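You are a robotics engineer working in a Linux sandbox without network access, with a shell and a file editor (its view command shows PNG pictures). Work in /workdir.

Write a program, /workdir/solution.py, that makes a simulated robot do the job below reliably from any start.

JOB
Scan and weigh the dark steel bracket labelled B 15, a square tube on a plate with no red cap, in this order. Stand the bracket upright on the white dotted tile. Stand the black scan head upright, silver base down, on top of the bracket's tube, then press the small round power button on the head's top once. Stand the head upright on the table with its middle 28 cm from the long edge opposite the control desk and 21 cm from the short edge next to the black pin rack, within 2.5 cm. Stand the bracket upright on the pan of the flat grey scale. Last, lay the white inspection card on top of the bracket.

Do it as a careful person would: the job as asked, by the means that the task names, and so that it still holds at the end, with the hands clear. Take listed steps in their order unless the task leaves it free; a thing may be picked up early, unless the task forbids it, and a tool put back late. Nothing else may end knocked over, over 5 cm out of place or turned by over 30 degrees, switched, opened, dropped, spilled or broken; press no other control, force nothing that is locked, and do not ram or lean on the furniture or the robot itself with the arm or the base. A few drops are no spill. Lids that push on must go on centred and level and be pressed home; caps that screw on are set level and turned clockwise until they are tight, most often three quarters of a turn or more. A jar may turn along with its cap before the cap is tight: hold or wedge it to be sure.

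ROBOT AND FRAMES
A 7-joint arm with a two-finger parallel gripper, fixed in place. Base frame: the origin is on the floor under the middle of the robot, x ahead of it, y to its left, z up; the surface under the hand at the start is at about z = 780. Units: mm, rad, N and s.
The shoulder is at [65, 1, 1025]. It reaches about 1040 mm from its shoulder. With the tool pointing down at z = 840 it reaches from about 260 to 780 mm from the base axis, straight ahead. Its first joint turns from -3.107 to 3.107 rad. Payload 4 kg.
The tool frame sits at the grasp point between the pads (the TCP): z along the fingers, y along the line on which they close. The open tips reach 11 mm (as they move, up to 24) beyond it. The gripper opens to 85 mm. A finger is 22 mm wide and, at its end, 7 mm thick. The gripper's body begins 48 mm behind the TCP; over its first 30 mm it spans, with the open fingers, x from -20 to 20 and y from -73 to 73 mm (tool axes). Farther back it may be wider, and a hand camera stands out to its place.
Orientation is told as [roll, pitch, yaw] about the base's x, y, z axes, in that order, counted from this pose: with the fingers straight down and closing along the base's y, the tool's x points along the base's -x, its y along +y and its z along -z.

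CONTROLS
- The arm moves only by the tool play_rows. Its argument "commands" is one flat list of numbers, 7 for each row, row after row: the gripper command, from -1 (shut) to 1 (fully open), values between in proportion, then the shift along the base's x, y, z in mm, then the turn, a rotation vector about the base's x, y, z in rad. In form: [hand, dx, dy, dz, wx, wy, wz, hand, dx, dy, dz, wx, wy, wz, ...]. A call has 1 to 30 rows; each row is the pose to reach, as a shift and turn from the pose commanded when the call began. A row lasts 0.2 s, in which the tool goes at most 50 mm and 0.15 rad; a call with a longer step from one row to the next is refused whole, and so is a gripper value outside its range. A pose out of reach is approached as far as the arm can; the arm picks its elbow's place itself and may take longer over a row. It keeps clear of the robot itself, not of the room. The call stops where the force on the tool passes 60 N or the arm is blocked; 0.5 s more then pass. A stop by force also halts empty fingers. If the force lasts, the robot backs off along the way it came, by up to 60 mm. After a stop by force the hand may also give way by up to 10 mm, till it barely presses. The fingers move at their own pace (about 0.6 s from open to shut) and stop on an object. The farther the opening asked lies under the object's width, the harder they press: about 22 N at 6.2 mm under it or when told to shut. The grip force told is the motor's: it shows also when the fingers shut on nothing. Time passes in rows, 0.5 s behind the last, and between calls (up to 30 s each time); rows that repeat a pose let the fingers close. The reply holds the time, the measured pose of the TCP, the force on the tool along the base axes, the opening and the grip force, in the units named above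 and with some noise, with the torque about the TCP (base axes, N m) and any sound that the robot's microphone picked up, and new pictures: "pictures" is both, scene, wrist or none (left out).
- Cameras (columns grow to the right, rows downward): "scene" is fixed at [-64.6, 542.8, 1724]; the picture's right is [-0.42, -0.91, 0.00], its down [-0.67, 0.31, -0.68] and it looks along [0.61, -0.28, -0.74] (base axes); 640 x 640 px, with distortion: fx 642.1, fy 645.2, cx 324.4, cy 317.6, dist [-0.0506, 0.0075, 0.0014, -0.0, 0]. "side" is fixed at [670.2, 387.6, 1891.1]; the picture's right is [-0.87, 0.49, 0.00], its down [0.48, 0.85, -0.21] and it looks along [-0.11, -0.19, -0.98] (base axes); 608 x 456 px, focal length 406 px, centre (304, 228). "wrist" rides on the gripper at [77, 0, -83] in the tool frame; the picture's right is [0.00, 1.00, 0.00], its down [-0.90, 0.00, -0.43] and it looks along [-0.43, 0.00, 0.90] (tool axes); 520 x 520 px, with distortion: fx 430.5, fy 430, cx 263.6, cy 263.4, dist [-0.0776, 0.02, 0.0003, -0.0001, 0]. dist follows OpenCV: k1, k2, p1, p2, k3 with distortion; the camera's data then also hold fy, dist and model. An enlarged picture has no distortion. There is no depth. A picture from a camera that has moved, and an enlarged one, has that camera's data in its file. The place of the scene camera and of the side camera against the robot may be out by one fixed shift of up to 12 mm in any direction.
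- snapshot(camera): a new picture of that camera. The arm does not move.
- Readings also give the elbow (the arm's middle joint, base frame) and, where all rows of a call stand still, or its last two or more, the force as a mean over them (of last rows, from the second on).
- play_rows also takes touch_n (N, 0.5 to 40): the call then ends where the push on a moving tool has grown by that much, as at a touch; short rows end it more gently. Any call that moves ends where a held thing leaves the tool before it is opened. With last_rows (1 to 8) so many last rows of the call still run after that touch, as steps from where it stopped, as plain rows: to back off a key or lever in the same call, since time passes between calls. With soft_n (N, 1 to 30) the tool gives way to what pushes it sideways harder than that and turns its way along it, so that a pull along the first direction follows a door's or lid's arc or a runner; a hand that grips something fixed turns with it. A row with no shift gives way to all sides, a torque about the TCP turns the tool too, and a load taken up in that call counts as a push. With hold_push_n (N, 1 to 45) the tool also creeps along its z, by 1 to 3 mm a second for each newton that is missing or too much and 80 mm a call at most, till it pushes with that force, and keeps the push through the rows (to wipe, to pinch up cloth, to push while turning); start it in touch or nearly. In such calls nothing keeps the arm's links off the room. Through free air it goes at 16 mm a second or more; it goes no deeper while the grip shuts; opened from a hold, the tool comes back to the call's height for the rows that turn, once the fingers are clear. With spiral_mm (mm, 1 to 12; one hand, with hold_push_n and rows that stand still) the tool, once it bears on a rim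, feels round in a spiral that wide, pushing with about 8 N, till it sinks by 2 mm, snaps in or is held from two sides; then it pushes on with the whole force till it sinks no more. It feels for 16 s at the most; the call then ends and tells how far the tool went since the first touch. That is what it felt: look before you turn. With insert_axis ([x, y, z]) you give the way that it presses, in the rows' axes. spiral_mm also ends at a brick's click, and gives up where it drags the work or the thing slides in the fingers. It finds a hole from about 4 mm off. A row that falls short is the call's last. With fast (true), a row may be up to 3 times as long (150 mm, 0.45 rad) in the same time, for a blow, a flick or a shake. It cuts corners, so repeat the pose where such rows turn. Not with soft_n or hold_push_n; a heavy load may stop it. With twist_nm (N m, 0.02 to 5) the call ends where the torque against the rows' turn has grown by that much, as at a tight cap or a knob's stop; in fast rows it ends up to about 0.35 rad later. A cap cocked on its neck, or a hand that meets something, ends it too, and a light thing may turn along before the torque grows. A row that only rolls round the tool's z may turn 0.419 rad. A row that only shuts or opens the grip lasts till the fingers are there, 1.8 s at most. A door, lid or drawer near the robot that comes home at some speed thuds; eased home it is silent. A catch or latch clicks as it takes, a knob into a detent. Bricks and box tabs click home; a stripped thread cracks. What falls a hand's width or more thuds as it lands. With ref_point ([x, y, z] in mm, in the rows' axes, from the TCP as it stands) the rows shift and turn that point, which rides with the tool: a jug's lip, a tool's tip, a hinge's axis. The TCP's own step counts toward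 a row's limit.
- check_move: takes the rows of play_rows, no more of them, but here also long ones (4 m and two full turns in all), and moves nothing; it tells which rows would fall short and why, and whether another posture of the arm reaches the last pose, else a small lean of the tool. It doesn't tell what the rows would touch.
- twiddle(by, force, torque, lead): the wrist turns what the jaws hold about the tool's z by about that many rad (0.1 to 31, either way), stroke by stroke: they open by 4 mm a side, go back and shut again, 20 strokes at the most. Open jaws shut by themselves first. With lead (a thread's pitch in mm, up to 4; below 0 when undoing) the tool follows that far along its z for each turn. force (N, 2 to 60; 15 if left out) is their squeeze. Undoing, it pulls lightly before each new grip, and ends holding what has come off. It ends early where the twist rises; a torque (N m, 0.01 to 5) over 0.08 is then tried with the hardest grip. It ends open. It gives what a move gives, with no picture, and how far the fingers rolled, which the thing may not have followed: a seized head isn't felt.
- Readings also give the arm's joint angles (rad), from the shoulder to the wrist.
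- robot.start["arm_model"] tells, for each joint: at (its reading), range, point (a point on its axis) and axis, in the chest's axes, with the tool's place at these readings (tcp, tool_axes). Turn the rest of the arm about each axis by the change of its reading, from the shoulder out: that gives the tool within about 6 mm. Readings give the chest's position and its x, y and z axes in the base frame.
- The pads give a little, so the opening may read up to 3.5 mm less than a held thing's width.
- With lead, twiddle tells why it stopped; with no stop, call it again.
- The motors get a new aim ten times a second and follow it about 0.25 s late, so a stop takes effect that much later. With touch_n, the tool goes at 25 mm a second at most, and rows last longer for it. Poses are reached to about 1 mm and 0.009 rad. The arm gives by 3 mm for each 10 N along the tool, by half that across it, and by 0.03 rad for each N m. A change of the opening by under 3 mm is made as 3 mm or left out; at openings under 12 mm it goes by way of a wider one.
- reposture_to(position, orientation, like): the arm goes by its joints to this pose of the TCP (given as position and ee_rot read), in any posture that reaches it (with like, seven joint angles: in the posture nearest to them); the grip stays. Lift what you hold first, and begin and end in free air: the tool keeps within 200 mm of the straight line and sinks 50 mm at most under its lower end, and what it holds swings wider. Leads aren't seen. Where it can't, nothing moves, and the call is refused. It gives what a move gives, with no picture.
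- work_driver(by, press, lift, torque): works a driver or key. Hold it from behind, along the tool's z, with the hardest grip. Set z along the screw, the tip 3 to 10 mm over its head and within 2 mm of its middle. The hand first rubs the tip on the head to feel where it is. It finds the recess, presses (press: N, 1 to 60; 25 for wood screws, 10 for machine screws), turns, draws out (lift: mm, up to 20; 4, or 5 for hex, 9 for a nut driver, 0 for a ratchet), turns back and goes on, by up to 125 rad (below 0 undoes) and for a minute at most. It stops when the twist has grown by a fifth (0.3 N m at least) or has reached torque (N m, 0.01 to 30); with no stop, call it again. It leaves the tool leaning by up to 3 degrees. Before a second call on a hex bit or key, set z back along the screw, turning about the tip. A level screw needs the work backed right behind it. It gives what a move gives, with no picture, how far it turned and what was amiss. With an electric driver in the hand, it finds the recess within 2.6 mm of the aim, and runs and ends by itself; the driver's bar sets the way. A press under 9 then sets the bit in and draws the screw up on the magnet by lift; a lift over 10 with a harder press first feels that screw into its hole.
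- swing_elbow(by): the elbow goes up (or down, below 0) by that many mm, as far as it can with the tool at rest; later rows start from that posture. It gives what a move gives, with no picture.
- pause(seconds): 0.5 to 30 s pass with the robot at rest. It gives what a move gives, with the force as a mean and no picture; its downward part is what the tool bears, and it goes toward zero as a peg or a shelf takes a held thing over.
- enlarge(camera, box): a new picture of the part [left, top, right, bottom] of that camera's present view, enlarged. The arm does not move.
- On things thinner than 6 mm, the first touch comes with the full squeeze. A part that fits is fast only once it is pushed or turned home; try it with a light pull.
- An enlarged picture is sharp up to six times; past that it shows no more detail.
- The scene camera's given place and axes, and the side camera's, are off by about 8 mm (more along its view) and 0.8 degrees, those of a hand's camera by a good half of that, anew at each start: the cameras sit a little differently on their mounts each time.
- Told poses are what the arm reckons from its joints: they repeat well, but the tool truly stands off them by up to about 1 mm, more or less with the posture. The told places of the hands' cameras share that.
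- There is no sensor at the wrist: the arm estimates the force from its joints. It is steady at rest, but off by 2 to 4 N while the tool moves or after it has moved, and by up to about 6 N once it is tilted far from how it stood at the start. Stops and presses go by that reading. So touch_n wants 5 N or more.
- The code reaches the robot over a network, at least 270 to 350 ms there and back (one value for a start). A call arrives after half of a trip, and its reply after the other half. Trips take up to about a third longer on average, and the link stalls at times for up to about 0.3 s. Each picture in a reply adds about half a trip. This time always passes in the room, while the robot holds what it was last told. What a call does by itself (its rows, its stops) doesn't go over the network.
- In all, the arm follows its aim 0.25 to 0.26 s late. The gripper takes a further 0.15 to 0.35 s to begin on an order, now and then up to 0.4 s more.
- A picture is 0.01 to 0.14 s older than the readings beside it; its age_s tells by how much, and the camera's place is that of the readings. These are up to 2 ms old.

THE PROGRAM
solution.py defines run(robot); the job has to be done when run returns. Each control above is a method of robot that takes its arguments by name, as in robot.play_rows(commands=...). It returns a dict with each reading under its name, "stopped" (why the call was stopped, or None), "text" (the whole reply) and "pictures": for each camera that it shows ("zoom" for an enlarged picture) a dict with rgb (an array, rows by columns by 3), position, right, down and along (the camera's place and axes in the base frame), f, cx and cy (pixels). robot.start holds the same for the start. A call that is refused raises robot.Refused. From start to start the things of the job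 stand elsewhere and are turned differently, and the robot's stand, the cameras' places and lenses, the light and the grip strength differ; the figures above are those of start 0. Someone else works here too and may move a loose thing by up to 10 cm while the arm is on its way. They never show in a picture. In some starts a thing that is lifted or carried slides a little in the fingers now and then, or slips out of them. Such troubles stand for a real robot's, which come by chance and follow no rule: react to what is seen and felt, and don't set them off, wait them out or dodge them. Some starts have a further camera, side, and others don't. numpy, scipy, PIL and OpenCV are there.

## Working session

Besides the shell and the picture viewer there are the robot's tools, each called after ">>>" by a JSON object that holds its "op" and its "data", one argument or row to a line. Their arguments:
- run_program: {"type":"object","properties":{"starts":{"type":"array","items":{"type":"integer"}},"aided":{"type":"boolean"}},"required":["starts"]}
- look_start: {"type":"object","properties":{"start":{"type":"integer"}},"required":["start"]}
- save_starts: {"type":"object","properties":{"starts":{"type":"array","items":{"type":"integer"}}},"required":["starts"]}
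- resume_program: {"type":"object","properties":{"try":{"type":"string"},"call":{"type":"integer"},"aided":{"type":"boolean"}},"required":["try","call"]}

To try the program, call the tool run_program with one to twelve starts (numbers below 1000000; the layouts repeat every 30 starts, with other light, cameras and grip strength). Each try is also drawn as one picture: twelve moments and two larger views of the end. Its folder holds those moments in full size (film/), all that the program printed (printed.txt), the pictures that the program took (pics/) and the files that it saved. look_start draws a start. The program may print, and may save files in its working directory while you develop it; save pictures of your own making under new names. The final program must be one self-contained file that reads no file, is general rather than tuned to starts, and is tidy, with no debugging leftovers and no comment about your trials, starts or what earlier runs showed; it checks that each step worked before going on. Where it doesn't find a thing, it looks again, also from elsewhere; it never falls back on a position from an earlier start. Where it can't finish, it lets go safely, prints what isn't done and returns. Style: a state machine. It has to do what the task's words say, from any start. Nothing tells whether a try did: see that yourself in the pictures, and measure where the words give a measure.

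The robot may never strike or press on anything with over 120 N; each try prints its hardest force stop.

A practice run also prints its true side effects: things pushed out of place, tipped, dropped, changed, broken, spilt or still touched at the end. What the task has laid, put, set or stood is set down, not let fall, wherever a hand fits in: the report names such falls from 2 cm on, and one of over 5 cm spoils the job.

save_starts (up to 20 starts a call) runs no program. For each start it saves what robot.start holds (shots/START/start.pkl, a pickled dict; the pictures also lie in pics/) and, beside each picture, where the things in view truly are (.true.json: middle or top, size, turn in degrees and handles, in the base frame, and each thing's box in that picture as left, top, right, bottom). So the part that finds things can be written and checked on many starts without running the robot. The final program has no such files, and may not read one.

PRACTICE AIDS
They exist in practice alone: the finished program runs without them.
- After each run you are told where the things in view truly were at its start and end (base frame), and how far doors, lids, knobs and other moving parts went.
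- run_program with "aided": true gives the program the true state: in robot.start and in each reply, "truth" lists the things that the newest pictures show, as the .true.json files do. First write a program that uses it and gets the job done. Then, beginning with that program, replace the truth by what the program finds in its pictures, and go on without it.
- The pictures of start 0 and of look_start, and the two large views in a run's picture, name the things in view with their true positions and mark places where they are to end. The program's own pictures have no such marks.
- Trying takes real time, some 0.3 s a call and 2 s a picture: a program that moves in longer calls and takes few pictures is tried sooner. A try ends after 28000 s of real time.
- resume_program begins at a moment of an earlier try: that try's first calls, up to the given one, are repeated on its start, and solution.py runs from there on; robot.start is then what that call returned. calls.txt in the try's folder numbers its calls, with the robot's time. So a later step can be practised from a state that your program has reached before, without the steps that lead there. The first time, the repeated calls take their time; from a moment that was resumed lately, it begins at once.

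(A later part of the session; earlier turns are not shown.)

>>> {"op": "run_program", "data": {
  "starts": [0,1,27],
  "aided": true
}}

```text
start 0: the program ran to its end; ended at 560 s after 243 calls; force stops 0; side effects: none; picture: runs/012_start0/film.png
truly, at the start (base frame, mm): welded bracket middle [359.0, 51.0, 815.0], turned -12.0 degrees; calibration tile middle [392.0, 429.0, 788.0], turned -178.0 degrees; black scan head middle [656.0, 34.0, 868.0], turned -90.0 degrees; scan head power button middle [675.0, -14.0, 923.0], slid to -0.0 (shut 0.0, open 2.0); welding table top top [665.0, 390.0, 780.0], turned 180.0 degrees; parts scale pan top [700.0, 356.0, 798.0], turned 180.0 degrees; index card middle [591.0, 601.0, 781.0], turned 147.0 degrees; pack catch lever middle [656.0, 45.0, 964.0], turned to 0.0 degrees (shut 0.0, open 90.0); battery pack middle [656.0, 72.0, 939.0], turned -90.0 degrees
truly, at the end (base frame, mm): welded bracket middle [391.0, 431.0, 831.0], turned -31.0 degrees; calibration tile middle [392.0, 429.0, 788.0], turned -178.0 degrees; black scan head middle [656.0, 34.0, 868.0], turned -90.0 degrees; scan head power button middle [675.0, -14.0, 923.0], slid to -0.0 (shut 0.0, open 2.0); welding table top top [665.0, 390.0, 780.0], turned 180.0 degrees; parts scale pan top [700.0, 356.0, 798.0], turned 180.0 degrees; index card middle [591.0, 601.0, 781.0], turned 147.0 degrees; pack catch lever middle [656.0, 45.0, 964.0], turned to 0.0 degrees (shut 0.0, open 90.0); battery pack middle [656.0, 72.0, 939.0], turned -90.0 degrees; small go gauge pin middle [805.0, -190.0, 817.0], turned -120.0 degrees; medium go gauge pin middle [805.0, -137.0, 817.0], turned -140.0 degrees
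truly, parts that move: scan head power button slides from 0 (shut) to 2 (open) mm: -0 at the start, -0 to -0 on the way, -0 at the end; pack catch lever turns from 0 (shut) to 90 (open) degrees: 0 at the start, 0 to 0 on the way, 0 at the end; near clamp arm turns from 0 (shut) to 55 (open) degrees: -0.3 at the start, -0.3 to -0.3 on the way, -0.3 at the end; parts scale tare button slides from 0 (shut) to 2 (open) mm: -0 at the start, -0 to -0 on the way, -0 at the end; emergency stop button slides from 0 (shut) to 8 (open) mm: 0 at the start, 0 to 0 on the way, 0 at the end; reset button slides from 0 (shut) to 4 (open) mm: -0 at the start, -0 to -0 on the way, -0 at the end; hatch down button slides from 0 (shut) to 4 (open) mm: -0 at the start, -0 to -0 on the way, -0 at the end; far clamp lever turns from 0 (shut) to 90 (open) degrees: 0 at the start, 0 to 0 on the way, 0 at the end
 PLAN 0.0 [0.82] None cpu 0.1
   . 228 527s play 9  p[646.3, 627.7, 985.3] F[-1.2, 2.8, -1.2] T[-0.31, -0.24, 0.03] op 85.3 0.0 q 0.9 1.0 0.1 0.7 -0.1 0.8 0.1  
   . 229 snapshot {'camera': 'wrist'}
  SEE tile 0.13 [807.  649.9 778. ] 0 err [415.  220.9  -2. ] 178.5
  PLAN 0.0 [0.0] None cpu 0.1
   . 230 534s play 26  p[368.2, 0.5, 1043.4] F[0.2, 0.8, -2.6] T[-0.19, -0.18, 0.26] op 85.3 0.1 q 0.4 0.1 0.4 1.8 -0.0 1.4 0.1  
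   . 231 snapshot {'camera': 'wrist'}
  SEE tile 0.12 [282.3 -31.8 778. ] 180 err [-109.7 -460.8   -2. ] -2.1
  PLAN 0.1 [0.4] None cpu 0.1
   . 232 538s play 12  p[596.0, 14.7, 1042.5] F[-0.1, 0.8, -1.0] T[-0.1, -0.29, 0.02] op 85.3 0.1 q 0.2 0.7 0.4 0.9 -0.2 1.7 0.5  
   . 233 snapshot {'camera': 'wrist'}
  SEE tile 0.26 [688.8 -40.9 778. ] -90 err [ 296.8 -469.9   -2. ] 88.2
  PLAN 0.0 [0.0] None cpu 0.1
   . 234 541s play 10  p[719.1, 0.4, 1042.7] F[-1.3, 0.8, -0.4] T[-0.14, -0.27, 0.11] op 85.3 0.2 q 0.1 0.8 0.4 0.7 -0.3 1.5 0.1  
   . 235 snapshot {'camera': 'wrist'}
  SEE tile 0.21 [650.2  11.1 778. ] 0 err [ 258.2 -417.9   -2. ] 178.1
  PLAN 0.0 [-0.75] None cpu 0.1
   . 236 546s play 19  p[358.2, -276.4, 1043.5] F[1.1, 2.9, -2.0] T[-0.32, 0.06, 0.2] op 85.3 0.0 q -0.3 0.4 0.7 1.5 -0.2 1.5 0.2  
   . 237 snapshot {'camera': 'wrist'}
  SEE tile 0.20 [ 280.1 -234.   778. ] -89 err [-111.9 -663.    -2. ] 88.5
  PLAN 0.4 [-0.06] None cpu 0.1
   . 238 550s play 12  p[586.3, -246.3, 1044.1] F[-1.6, 0.9, -1.8] T[-0.12, -0.45, 0.11] op 85.3 0.0 q -0.2 0.8 0.5 0.7 -0.3 1.8 0.5  
   . 239 snapshot {'camera': 'wrist'}
  SEE tile 0.16 [ 665.6 -227.8  778. ] -89 err [ 273.6 -656.8   -2. ] 88.9
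  PLAN 0.1 [-0.34] None cpu 0.1
   . 240 554s play 9  p[704.2, -230.4, 1039.9] F[-0.1, 1.0, -2.0] T[-0.09, -0.45, -0.09] op 85.3 0.0 q -0.2 0.8 0.5 0.7 -0.4 1.4 0.2  
   . 241 snapshot {'camera': 'wrist'}
  SEE tile 0.20 [ 882.7 -229.5  778. ] -90 err [ 490.7 -658.5   -2. ] 88.4
Could not stand the bracket on the tile: the tile is nowhere to be seen.
   . 242 556s play 4  p[704.0, -230.4, 1039.7] F[0.1, 1.1, -2.1] T[-0.1, -0.43, -0.09] op 85.3 0.0 q -0.2 0.8 0.5 0.7 -0.4 1.4 0.2  
   . 243 560s play 17  p[632.5, -204.8, 1224.4] F[0.7, 1.3, -2.1] T[-0.26, -0.11, 0.04] op 85.3 0.0 q -0.1 0.5 0.6 0.7 -0.4 1.6 0.2  
Not done: stand the bracket on the tile; stand the scan head on the bracket; press the power button; stand the scan head on its spot on the table; stand the bracket on the scale; slide the card over the table's edge; lay the card on the bracket

start 1: the program ran to its end; ended at 214 s after 76 calls; force stops 0; side effects: none; picture: runs/012_start1/film.png
truly, at the start (base frame, mm): welded bracket middle [344.0, 61.0, 815.0], turned -143.0 degrees; calibration tile middle [576.0, 48.0, 788.0], turned -163.0 degrees; black scan head middle [788.0, -83.0, 868.0], turned -90.0 degrees; scan head power button middle [807.0, -131.0, 923.0], slid to -0.0 (shut 0.0, open 2.0); welding table top top [665.0, 190.0, 780.0], turned 180.0 degrees; parts scale pan top [700.0, 242.0, 798.0], turned 180.0 degrees; index card middle [664.0, 489.0, 781.0], turned 32.0 degrees
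truly, at the end (base frame, mm): welded bracket middle [344.0, 61.0, 815.0], turned -143.0 degrees; calibration tile middle [576.0, 48.0, 788.0], turned -163.0 degrees; black scan head middle [788.0, -83.0, 868.0], turned -90.0 degrees; scan head power button middle [807.0, -131.0, 923.0], slid to -0.0 (shut 0.0, open 2.0); welding table top top [665.0, 190.0, 780.0], turned 180.0 degrees; parts scale pan top [700.0, 242.0, 798.0], turned 180.0 degrees; index card middle [664.0, 489.0, 781.0], turned 32.0 degrees; pack catch lever middle [788.0, -72.0, 964.0], turned to 0.0 degrees (shut 0.0, open 90.0); battery pack middle [788.0, -45.0, 939.0], turned -90.0 degrees; parts scale middle [700.0, 260.0, 789.0], turned 180.0 degrees; parts scale tare button middle [645.0, 346.0, 799.0], slid to -0.0 (shut 0.0, open 2.0); emergency stop button middle [920.0, 135.0, 870.0], slid to 0.0 (shut 0.0, open 8.0)
truly, parts that move: scan head power button slides from 0 (shut) to 2 (open) mm: -0 at the start, -0 to -0 on the way, -0 at the end; pack catch lever turns from 0 (shut) to 90 (open) degrees: 0 at the start, 0 to 0 on the way, 0 at the end; emergency stop button slides from 0 (shut) to 8 (open) mm: 0 at the start, 0 to 0 on the way, 0 at the end; near clamp arm turns from 0 (shut) to 55 (open) degrees: -0.3 at the start, -0.3 to -0.3 on the way, -0.3 at the end; far clamp lever turns from 0 (shut) to 90 (open) degrees: 0 at the start, 0 to 0 on the way, 0 at the end; parts scale tare button slides from 0 (shut) to 2 (open) mm: -0 at the start, -0 to -0 on the way, -0 at the end; reset button slides from 0 (shut) to 4 (open) mm: -0 at the start, -0 to -0 on the way, -0 at the end; hatch down button slides from 0 (shut) to 4 (open) mm: -0 at the start, -0 to -0 on the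 way, -0 at the end
70.2, 79.0, 929.3] F[2.4, -0.7, 3.2] T[0.13, 0.33, -0.08] op 85.2 0.1 q 0.2 0.7 0.2 1.3 -0.1 1.4 0.0  
   . 62 snapshot {'camera': 'wrist'}
  SEE tile 0.87 [578.2  48.5 780. ] -164 err [2.2 0.5 0. ] -0.6
  PLAN 0.0 [1.8] None cpu 0.1
   . 63 177s play 22  p[613.8, 94.7, 962.0] F[-0.3, -1.2, 2.1] T[0.15, 0.11, -0.19] op 85.2 0.1 q 0.2 0.7 -0.2 1.2 0.3 1.3 1.4  
   . 64 snapshot {'camera': 'wrist'}
  SEE tile 0.73 [572.7  49.6 780. ] -163 err [-3.3  1.6  0. ] -0.3
Could not calibrate the hand's camera: the views of the tile don't agree.
   . 65 180s play 4  p[613.8, 94.8, 961.9] F[-0.5, -1.2, 2.2] T[0.16, 0.09, -0.18] op 85.2 0.0 q 0.2 0.7 -0.2 1.2 0.3 1.3 1.4  
   . 66 184s play 17  p[595.4, 121.5, 1160.3] F[2.5, -0.3, 0.3] T[0.07, 0.45, -0.26] op 85.2 0.2 q 0.2 0.6 -0.2 0.7 0.3 1.8 1.5  
STATE calibrate cpu 12
  PLAN 0.4 [0.1] None cpu 0.1
   . 67 190s play 22  p[594.9, -18.6, 1026.6] F[1.3, 1.0, 1.9] T[-0.18, 0.31, 0.06] op 85.2 0.1 q 0.0 0.7 0.1 0.9 -0.0 1.7 0.2  
   . 68 snapshot {'camera': 'wrist'}
  SEE tile 0.89 [579.1  51.3 780. ] -163 err [3.1 3.3 0. ] -0.5
  PLAN 0.0 [-1.6] None cpu 0.1
   . 69 196s play 22  p[612.6, 29.7, 924.6] F[2.3, -0.8, 2.2] T[0.15, 0.24, 0.06] op 85.2 0.0 q 0.2 0.7 0.4 1.3 -0.5 1.2 -1.3  
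   . 70 snapshot {'camera': 'wrist'}
  SEE tile 0.85 [575.8  46.3 780. ] -164 err [-0.2 -1.7  0. ] -0.5
  PLAN 0.0 [0.1] None cpu 0.1
   . 71 202s play 21  p[570.8, 79.1, 928.1] F[1.1, -1.5, 1.2] T[0.26, 0.16, -0.14] op 85.2 0.1 q 0.2 0.7 0.1 1.2 -0.1 1.3 -0.0  
   . 72 snapshot {'camera': 'wrist'}
  SEE tile 0.86 [578.1  48.3 780. ] -163 err [2.1 0.3 0. ] -0.5
  PLAN 0.0 [1.8] None cpu 0.1
   . 73 208s play 22  p[613.8, 94.5, 962.3] F[0.3, -0.2, 0.5] T[-0.11, 0.13, -0.2] op 85.2 0.0 q 0.1 0.7 -0.2 1.2 0.3 1.3 1.4  
   . 74 snapshot {'camera': 'wrist'}
  SEE tile 0.73 [573.   49.7 780. ] -163 err [-3.   1.7  0. ] -0.3
Could not calibrate the hand's camera: the views of the tile don't agree.
   . 75 210s play 4  p[613.8, 94.5, 962.4] F[0.3, -0.1, 0.5] T[-0.09, 0.14, -0.19] op 85.2 0.1 q 0.1 0.7 -0.2 1.2 0.3 1.3 1.4  
   . 76 214s play 17  p[595.6, 120.4, 1159.3] F[1.6, -0.4, 0.9] T[0.06, 0.32, -0.25] op 85.2 0.1 q 0.2 0.6 -0.3 0.7 0.3 1.8 1.5  
Not done: calibrate the hand's camera; measure the table's edges; stand the bracket on the tile; stand the scan head on the bracket; press the power button; stand the scan head on its spot on the table; stand the bracket on the scale; slide the card over the table's edge; lay the card on the bracket

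start 27: the program ran to its end; ended at 546 s after 243 calls; force stops 0; side effects: none; picture: runs/012_start27/film.png
truly, at the start (base frame, mm): welded bracket middle [610.0, -125.0, 815.0], turned 25.0 degrees; calibration tile middle [543.0, 189.0, 788.0], turned -178.0 degrees; black scan head middle [818.0, 42.0, 868.0], turned -90.0 degrees; scan head power button middle [837.0, -6.0, 923.0], slid to -0.0 (shut 0.0, open 2.0); welding table top top [715.0, 340.0, 780.0], turned 180.0 degrees; parts scale pan top [696.0, 262.0, 798.0], turned 180.0 degrees; index card middle [560.0, 633.0, 781.0], turned -53.0 degrees
truly, at the end (base frame, mm): welded bracket middle [610.0, -125.0, 815.0], turned 25.0 degrees; calibration tile middle [543.0, 189.0, 788.0], turned -178.0 degrees; black scan head middle [818.0, 42.0, 868.0], turned -90.0 degrees; scan head power button middle [837.0, -6.0, 923.0], slid to -0.0 (shut 0.0, open 2.0); welding table top top [715.0, 340.0, 780.0], turned 180.0 degrees; parts scale pan top [696.0, 262.0, 798.0], turned 180.0 degrees; index card middle [560.0, 633.0, 781.0], turned -53.0 degrees; pack catch lever middle [818.0, 53.0, 964.0], turned to 0.0 degrees (shut 0.0, open 90.0); battery pack middle [818.0, 80.0, 939.0], turned -90.0 degrees
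truly, parts that move: scan head power button slides from 0 (shut) to 2 (open) mm: -0 at the start, -0 to -0 on the way, -0 at the end; pack catch lever turns from 0 (shut) to 90 (open) degrees: 0 at the start, 0 to 0 on the way, 0 at the end; near clamp arm turns from 0 (shut) to 55 (open) degrees: -0.3 at the start, -0.3 to -0.3 on the way, -0.3 at the end; emergency stop button slides from 0 (shut) to 8 (open) mm: 0 at the start, 0 to 0 on the way, 0 at the end; parts scale tare button slides from 0 (shut) to 2 (open) mm: -0 at the start, -0 to -0 on the way, -0 at the end; reset button slides from 0 (shut) to 4 (open) mm: -0 at the start, -0 to -0 on the way, -0 at the end; hatch down button slides from 0 (shut) to 4 (open) mm: -0 at the start, -0 to -0 on the way, -0 at the end; far clamp lever turns from 0 (shut) to 90 (open) degrees: 0 at the start, 0 to 0 on the way, 0 at the end
.7] F[1.5, 0.5, 1.6] T[-0.12, 0.36, -0.1] op 85.1 0.0 q 0.6 1.1 -0.7 0.7 0.8 0.8 -0.3  
   . 229 snapshot {'camera': 'wrist'}
  SEE card 0.27 [676.7 844.5 780. ] 90 err [116.7 211.5   0. ] -36.7
  PLAN 0.0 [0.0] None cpu 0.0
   . 230 520s play 26  p[368.9, 0.4, 1037.9] F[0.3, 0.0, 0.2] T[-0.04, 0.13, -0.15] op 85.1 0.1 q -0.6 0.2 -0.7 1.7 0.1 1.4 -0.1  
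   . 231 snapshot {'camera': 'wrist'}
  SEE card 0.36 [271.  104.5 780. ] 90 err [-289.  -528.5    0. ] -37.0
  PLAN 0.1 [-0.4] None cpu 0.0
   . 232 524s play 12  p[596.0, -15.3, 1038.3] F[-1.0, 1.6, 0.7] T[-0.35, -0.2, -0.1] op 85.1 0.0 q -0.3 0.7 -0.5 0.9 0.3 1.7 -0.5  
   . 233 snapshot {'camera': 'wrist'}
  SEE card 0.23 [632.8 -98.9 780. ] -154 err [  72.8 -731.9    0. ] 78.9
  PLAN 0.0 [0.0] None cpu 0.0
   . 234 527s play 10  p[720.0, 0.7, 1037.1] F[-1.4, 0.2, 1.0] T[-0.14, -0.08, -0.35] op 85.1 0.1 q -0.2 0.8 -0.5 0.7 0.4 1.5 -0.2  
   . 235 snapshot {'camera': 'wrist'}
  SEE card 0.46 [748.2 110.8 780. ] -90 err [ 188.2 -522.2    0. ] -36.8
  PLAN 0.0 [-0.75] None cpu 0.0
   . 236 533s play 19  p[357.6, -276.9, 1038.0] F[0.8, 2.3, 0.2] T[-0.4, 0.24, -0.12] op 85.1 0.0 q -1.1 0.4 -0.4 1.4 0.2 1.5 -0.1  
   . 237 snapshot {'camera': 'wrist'}
  SEE card 0.48 [ 309.1 -272.4  780. ] -90 err [-250.9 -905.4    0. ] -36.8
  PLAN 0.2 [-0.46] None cpu 0.0
   . 238 536s play 11  p[581.2, -260.2, 1039.6] F[-1.8, 1.6, -0.2] T[-0.31, -0.2, -0.12] op 85.1 0.1 q -0.6 0.8 -0.4 0.7 0.3 1.8 -0.1  
   . 239 snapshot {'camera': 'wrist'}
  SEE card 0.39 [ 604.2 -134.9  780. ] -155 err [  44.2 -767.9    0. ] 78.5
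  PLAN 0.0 [-0.34] None cpu 0.0
   . 240 540s play 8  p[705.5, -230.9, 1034.5] F[0.7, 2.0, 0.8] T[-0.25, 0.19, -0.25] op 85.1 0.1 q -0.5 0.8 -0.4 0.7 0.4 1.4 -0.1  
   . 241 snapshot {'camera': 'wrist'}
  SEE card 0.43 [ 882.5 -196.   780. ] -90 err [ 322.5 -829.     0. ] -37.1
Could not find the things: the card is nowhere to be seen.
   . 242 542s play 4  p[705.4, -230.8, 1034.6] F[0.8, 2.0, 1.0] T[-0.25, 0.18, -0.25] op 85.1 0.1 q -0.5 0.8 -0.4 0.7 0.4 1.4 -0.1  
   . 243 546s play 17  p[635.0, -205.5, 1219.8] F[2.0, 1.8, -0.6] T[-0.21, 0.22, -0.35] op 85.1 0.0 q -0.5 0.5 -0.5 0.7 0.3 1.6 -0.1  
Not done: find the things; calibrate the hand's camera; measure the table's edges; stand the bracket on the tile; stand the scan head on the bracket; press the power button; stand the scan head on its spot on the table; stand the bracket on the scale; slide the card over the table's edge; lay the card on the bracket
```

```bash
cd /workdir; ls; ls runs | tail -8; wc -l src/*.py dev/*; cat src/00_head.py src/10_vision.py src/20_things.py
```

```text
__pycache__
dev
pics
runs
shots
solution.py
src
start0
v
005_start0
006_start0
007_start0
008_start0
011_start0
012_start0
012_start1
012_start27
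   83 src/00_head.py
  210 src/10_vision.py
   57 src/20_things.py
  270 src/30_arm.py
  206 src/40_work.py
  341 src/50_job.py
    4 dev/build.sh
   34 dev/cam0.py
  107 dev/debug.py
    1 dev/he0.npy
   25 dev/kin0.py
   33 dev/lib0.py
  100 dev/lib1.py
   22 dev/log.py
    3 dev/mk.py
   61 dev/mock.py
    9 dev/mont.py
   22 dev/sheet.py
   26 dev/t1.py
   12 dev/t2.py
   20 dev/t3.py
   20 dev/t4.py
   15 dev/t5.py
    9 dev/t6.py
   12 dev/t7.py
   10 dev/t8.py
   35 dev/vt.py
 1747 total
"""Scan and weigh bracket B 15.

The job runs as a state machine (class Job).  Things are found by matching edge models of
their shapes to the camera pictures; moves are chosen among many candidates by simulating the
arm.  Units are mm, rad and N in the robot's base frame.  Poses are 4 x 4 matrices.
"""
import collections
import contextlib
import enum
import itertools
import math

import cv2
import numpy as np
from scipy.optimize import least_squares
from scipy.spatial.transform import Rotation

X, Y, Z = np.eye(3)
DEG = math.pi / 180


class Trouble(Exception):
    """A step did not work as planned; the state machine decides what comes next."""


# ------------------------------------------------------------------------------ geometry

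def shift(*xyz):
    pose = np.eye(4)
    pose[:3, 3] = np.hstack(xyz)
    return pose


def turn(axis, angle=1.0):
    pose = np.eye(4)
    pose[:3, :3] = cv2.Rodrigues(np.asarray(axis, float) * angle)[0]
    return pose


def stand(x, y, z, yaw):
    """The pose of an upright thing with the middle of its foot at x, y, z."""
    return shift(x, y, z) @ turn(Z, yaw)


def place_of(pose):
    return pose[..., :3, 3]


def yaw_of(pose):
    return math.atan2(pose[1, 0], pose[0, 0])


def wrap(angle, period=2 * math.pi):
    return (angle + period / 2) % period - period / 2


def apply(pose, points):
    return np.asarray(points, float) @ pose[:3, :3].T + pose[:3, 3]


def apart(a, b):
    """The level distance between the places of two poses."""
    return math.hypot(a[0, 3] - b[0, 3], a[1, 3] - b[1, 3])


def unit(v):
    return v / (np.linalg.norm(v, axis=-1, keepdims=True) + 1e-12)


def turn_between(a, b):
    """The rotation vector, in base axes, that turns pose a into pose b."""
    return Rotation.from_matrix(b[:3, :3] @ a[:3, :3].T).as_rotvec()


def blend(a, b, parts):
    """Poses on the straight way from a to b, at the given parts of the way."""
    parts = np.asarray(parts, float)[:, None]
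    poses = np.tile(np.eye(4), (len(parts), 1, 1))
    poses[:, :3, :3] = Rotation.from_rotvec(parts * turn_between(a, b)).as_matrix() @ a[:3, :3]
    poses[:, :3, 3] = place_of(a) + parts * (place_of(b) - place_of(a))
    return poses


# -------------------------------------------------------------------------------- pictures

class View:
    """An undistorted picture and its camera.  `mount` corrects the camera's told pose."""

    def __init__(self, picture, mount=np.eye(4)):
        self.f, self.centre = picture["f"], np.array([picture["cx"], picture["cy"]])
        self.rgb = np.ascontiguousarray(picture["rgb"])
        if "dist" in picture:
            lens = np.array([[self.f, 0, self.centre[0]], [0, self.f, self.centre[1]], [0, 0, 1]])
            told = lens.copy()
            told[1, 1] = picture.get("fy", self.f)
            self.rgb = cv2.undistort(self.rgb, told, np.array(picture["dist"], float), None, lens)
        axes = np.array([picture["right"], picture["down"], picture["along"]], float).T
        self.told = shift(picture["position"])
        self.told[:3, :3] = Rotation.from_matrix(axes).as_matrix()
        self.pose = self.told @ mount
        self.grey = cv2.cvtColor(self.rgb, cv2.COLOR_RGB2GRAY).astype(np.float32)
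        self.clear = np.zeros(self.grey.shape, np.uint8)
        self.clear[3:-3, 3:-3] = 1
        self._slopes = {}

    def project(self, points):
        local = (points - place_of(self.pose)) @ self.pose[:3, :3]
        return self.f * local[..., :2] / np.maximum(local[..., 2:], 1.0) + self.centre

    def mm_per_pixel(self, point):
        return np.linalg.norm(point - place_of(self.pose)) / self.f

    def cover(self, points):
        """Marks the part of the picture that these points enclose as hidden."""
        hull = cv2.convexHull(np.clip(self.project(points), -4000, 4000).astype(np.int32))
        cv2.fillConvexPoly(self.clear, hull, 0)

    def shows(self, points):
        return sample(self.clear, self.project(points), cv2.INTER_NEAREST) > 0

    def slopes(self, blur):
        """The gradient of the log brightness, scaled to read an edge's contrast."""
        blur = 1.25 ** round(math.log(max(blur, 0.8), 1.25))
        if blur not in self._slopes:
            smooth = cv2.GaussianBlur(np.log(self.grey + 15), (0, 0), blur)
            gain = math.sqrt(2 * math.pi * (blur ** 2 + 1)) / 8
            self._slopes[blur] = np.dstack([cv2.Sobel(smooth, -1, 1, 0), cv2.Sobel(smooth, -1, 0, 1)]) * gain
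        return self._slopes[blur]


def sample(image, pixels, how=cv2.INTER_LINEAR):
    grid = np.asarray(pixels, np.float32)
    if grid.ndim == 2:
        return cv2.remap(image, grid[None], None, how)[0]
    return cv2.remap(image, grid, None, how)


class Shape:
    """A thing's edges as short samples in its own frame, and the solids that may hide them."""

    def __init__(self, name, size, least):
        self.name, self.size, self.least = name, np.array(size, float), least
        self.solids, self._rows = [], []

    def line(self, a, b, faces, outward, tone=0, weight=1.0, fine=False):
        """An edge between two faces.  tone: +1 if it is lighter within, -1 if darker, else 0."""
        a, b = np.array(a, float), np.array(b, float)
        count = max(1, round(np.linalg.norm(b - a) / 7))
        for part in (np.arange(count) + 0.5) / count:
            self._rows.append(np.hstack([a + part * (b - a), unit(b - a), *faces, outward, tone, weight, fine]))

    def patch(self, middle, half_a, half_b, corner=0.0, **style):
        """A rectangle on the face that looks along half_a x half_b."""
        face = unit(np.cross(half_a, half_b))
        for out, along in ((half_a, half_b), (-half_a, half_b), (half_b, half_a), (-half_b, half_a)):
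            along = along - corner * unit(along)
            self.line(middle + out - along, middle + out + along, (face, face), unit(out), **style)

    def disc(self, middle, radius, count, **style):
        for angle in np.arange(count) * 2 * math.pi / count:
            out, along = turn(Z, angle)[:3, :2].T
            self.line(middle + radius * out - along, middle + radius * out + along, (Z, Z), out, **style)

    def block(self, low, high, corner=0.0, **style):
        low, high = np.array(low, float), np.array(high, float)
        self.solids.append((low + 1, high - 1))
        middle, half = (low + high) / 2, np.diag(high - low) / 2
        for axis, side_a, side_b in itertools.product(range(3), (-1, 1), (-1, 1)):
            a, b = side_a * half[axis - 1], side_b * half[axis - 2]
            along = half[axis] - (corner * unit(half[axis]) if axis < 2 else 0)
            if axis < 2 or corner < 6:
                self.line(middle + a + b - along, middle + a + b + along, (unit(a), unit(b)),
                          unit(a) + unit(b), **style)

    def finish(self):
        rows = np.array(self._rows)
        self.points, self.along, self.face_a, self.face_b, self.outward = np.split(rows[:, :15], 5, axis=1)
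        self.tone, self.weight, self.fine = rows[:, 15], rows[:, 16], rows[:, 17] > 0
        return self

    def edges(self, pose, view, fine=True):
        """The samples that face the view: own points, outward picture normals, tones, weights."""
        sight = apply(np.linalg.inv(pose), place_of(view.pose)) - self.points
        front_a = np.sum(unit(sight) * self.face_a, 1) > 0.05
        front_b = np.sum(unit(sight) * self.face_b, 1) > 0.05
        crease = front_a & front_b & np.any(self.face_a != self.face_b, 1)
        seen = (front_a | front_b) & (fine | ~self.fine)
        sight = np.where(np.abs(sight) < 1e-6, 1e-6, sight)
        for low, high in self.solids:
            near, far = (low - self.points) / sight, (high - self.points) / sight
            seen &= np.maximum(np.minimum(near, far).max(1), 0) > np.maximum(near, far).min(1)
        points = self.points[seen]
        pixels, ahead, outside = view.project(
            apply(pose, [points, points + self.along[seen], points + self.outward[seen]]))
        normals = unit(ahead - pixels)[:, ::-1] * [1, -1]
        normals *= np.where(np.sum(normals * (outside - pixels), 1) < 0, -1, 1)[:, None]
        return points, normals, (self.tone * ~crease)[seen], (self.weight * np.where(crease, 0.25, 1))[seen]


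def agreement(view, pixels, normals, tones, weights, blur):
    """How well the picture has the expected edges at these pixels, from 0 to 1."""
    slopes = sample(view.slopes(blur), pixels)
    across = slopes[..., 0] * normals[:, 0] + slopes[..., 1] * normals[:, 1]
    match = across ** 2 / (slopes[..., 0] ** 2 + slopes[..., 1] ** 2 + 0.07 ** 2)
    match = match ** 2 * (across * tones <= 0)
    match[sample(view.clear, pixels, cv2.INTER_NEAREST) == 0] = 0.2
    return match @ weights / weights.sum()


def score(shape, pose, view):
    points, normals, tones, weights = shape.edges(pose, view)
    pixels = view.project(apply(pose, points))
    blur = 0.7 / view.mm_per_pixel(place_of(pose))
    return float(agreement(view, pixels, normals, tones, weights, blur))


def snap(shape, pose, view, reach):
    """Pairs the shape's samples with the picture's edges up to `reach` mm from them."""
    points, normals, tones, weights = shape.edges(pose, view, fine=reach < 4)
    pixels = view.project(apply(pose, points))
    span = max(reach / view.mm_per_pixel(place_of(pose)), 1.5)
    steps = np.linspace(-span, span, 25)
    slopes = sample(view.slopes(span / 5), pixels[:, None] + steps[:, None] * normals[:, None])
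    across = np.sum(slopes * normals[:, None], 2)
    strength = np.where(tones[:, None] == 0, np.abs(across), -tones[:, None] * across)
    peaks = np.zeros(strength.shape, bool)
    peaks[:, 1:-1] = (strength[:, 1:-1] >= strength[:, :-2]) & (strength[:, 1:-1] > strength[:, 2:])
    merit = peaks * np.clip(strength, 0, 0.5) * (1 - 0.6 * (steps / span) ** 2)
    best = merit.argmax(1)
    weights = weights * np.minimum(merit.max(1) / 0.2, 1) * view.shows(apply(pose, points))
    good = weights > 0.1
    targets = pixels + steps[best][:, None] * normals
    return points[good], targets[good], normals[good], weights[good]


def misfit(pairs, pose, view):
    points, targets, normals, _ = pairs
    return np.sum((view.project(apply(pose, points)) - targets) * normals, 1)


def nudged(pose, dx, dy, dyaw):
    return shift(dx, dy, 0) @ pose @ turn(Z, dyaw)


def refine(shape, pose, view):
    """Slides and turns an upright pose until the shape's edges lie on the picture's."""
    for reach in (9, 6, 3.5, 2.5, 2):
        pairs = snap(shape, pose, view, reach)
        if len(pairs[0]) < 10:
            break
        for _ in range(3):
            errors = misfit(pairs, pose, view)
            rates = np.array([misfit(pairs, nudged(pose, *step), view) - errors
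                              for step in np.diag([1, 1, 0.02])]).T
            usual = max(reach / 3 / view.mm_per_pixel(place_of(pose)), 0.5)
            weighted = rates.T * pairs[3] / (1 + (errors / usual) ** 2)
            step = np.linalg.solve(weighted @ rates + 0.05 * np.eye(3), -weighted @ errors)
            pose = nudged(pose, *step * [1, 1, 0.02])
    return pose


def search(shape, view, height, low, high, step=7.0):
    """The best pose, with its score, of a shape that stands at `height` within a level box."""
    block = np.stack(np.meshgrid(*[np.arange(-12, 12) * step] * 2), -1).reshape(-1, 2)
    yaws = np.linspace(0, 2 * math.pi, math.ceil(2.4 * max(shape.size[:2]) / step), endpoint=False)
    counts = np.ceil((np.array(high) - low) / (24 * step))
    middles = [(a + b) / 2 + (np.arange(n) - (n - 1) / 2) * 24 * step for a, b, n in zip(low, high, counts)]
    guesses = []
    for x, y in itertools.product(*middles):
        offsets = block[np.all((block + [x, y] >= low) & (block + [x, y] <= high), 1)]
        offsets = np.c_[offsets, np.zeros(len(offsets))]
        offsets = offsets[view.shows(offsets + [x, y, height + shape.size[2] / 2])] if len(offsets) else offsets
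        if not len(offsets):
            continue
        blur = 0.5 * step / view.mm_per_pixel(np.array([x, y, height]))
        moved = (offsets @ view.pose[:3, :3]).astype(np.float32)[:, None]
        for yaw in yaws:
            pose = stand(x, y, height, yaw)
            points, normals, tones, weights = (a[::2].astype(np.float32) for a in shape.edges(pose, view, False))
            local = moved + apply(np.linalg.inv(view.pose) @ pose, points).astype(np.float32)
            pixels = local[..., :2] * (np.float32(view.f) / local[..., 2:]) + view.centre.astype(np.float32)
            scores = agreement(view, pixels, normals, tones, weights, blur)
            guesses.append((scores.max(), shift(offsets[scores.argmax()]) @ pose))
    tried = []
    for _, pose in sorted(guesses, key=lambda guess: -guess[0]):
        if all(apart(pose, other) > 15 or abs(wrap(yaw_of(pose) - yaw_of(other))) > 0.3 for other in tried):
            tried.append(pose)
        if len(tried) == 14:
            break
    found = [refine(shape, pose, view) for pose in tried]
    return max(((pose, score(shape, pose, view)) for pose in found), key=lambda hit: hit[1], default=(None, 0.0))


# ------------------------------------------------------------------------ the job's things

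TUBE = np.array([-8.75, 0, 70])         # middle of the tube's rim, in the bracket's frame
BUTTON = np.array([48.5, 19, 144])      # top of the power button, in the head's frame
LAMPS = np.array([3.5, 21.5, 143])      # between the head's two lamps
SEAT = np.array([5.5, 2, 0])            # goes over the tube's middle: a press then can't tip the head
PAN = np.array([0, 18, 18])             # middle of the pan, in the scale's frame
HEAD_SPOT = np.array([280.0, 210.0])    # from the table's long and short edge


def bracket_shape():
    shape = Shape("bracket", (108, 88, 70), 0.45)
    shape.block((-38.5, -27.5, 8), (21, 27.5, 70), tone=-1, weight=0.7)
    shape.patch(TUBE, 28.5 * X, 26.3 * Y, fine=True, weight=0.5)
    shape.patch(3 * Z, 54 * X, 44 * Y, corner=8)
    shape.patch(np.array([-8.75, -27.5, 43]), 22 * X, 10 * Z, tone=1, weight=0.5, fine=True)
    return shape.finish()


def head_shape():
    shape = Shape("scan head", (163, 108, 197), 0.45)
    shape.block((-73, -35.5, 68), (73, 35.5, 141), corner=5, tone=-1)
    shape.block((-69, -22.5, 142), (-7, 22.5, 175), corner=5, tone=-1, weight=0.3)
    shape.block((-17, -4.5, 182), (8, 4.5, 196), weight=0.7, fine=True)
    shape.solids.append((np.array([-50, -4.5, 178]), np.array([8, 4.5, 181])))
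    shape.patch(55 * Z, 80 * X, 52 * Y, weight=0.5)
    shape.patch(np.array([-39.5, 0, 176]), 23 * X, 15.5 * Y, tone=1, weight=1.5)
    shape.patch(np.array([40, -13, 142]), 28 * X, 11 * Y, tone=-1, fine=True)
    shape.patch(np.array([29.5, -35.6, 106.5]), 22.5 * X, 14.5 * Z, tone=1, weight=1.5)
    return shape.finish()


def tile_shape():
    shape = Shape("tile", (100, 100, 16), 0.5)
    shape.patch(16 * Z, 50 * X, 50 * Y, tone=1)
    for column, row in itertools.product(range(-3, 4), range(6)):
        shape.disc(np.array([12 * column, 12 * row - 21, 16]), 2.3, 4, tone=-1, weight=0.5, fine=True)
    return shape.finish()


def scale_shape():
    shape = Shape("scale", (170, 220, 18), 0.4)
    shape.patch(17 * Z, 85 * X, 110 * Y, corner=20)
    shape.patch(np.array([0, -86, 18]), 30 * X, 12 * Y, weight=1.5)
    shape.disc(np.array([55, -86, 19]), 9, 8, tone=-1, weight=2.5)
    return shape.finish()


def card_shape():
    shape = Shape("card", (127, 76, 1.5), 0.56)
    shape.patch(1.5 * Z, 63.5 * X, 38 * Y, tone=1)
    return shape.finish()


BRACKET, HEAD, TILE, SCALE, CARD = bracket_shape(), head_shape(), tile_shape(), scale_shape(), card_shape()
```

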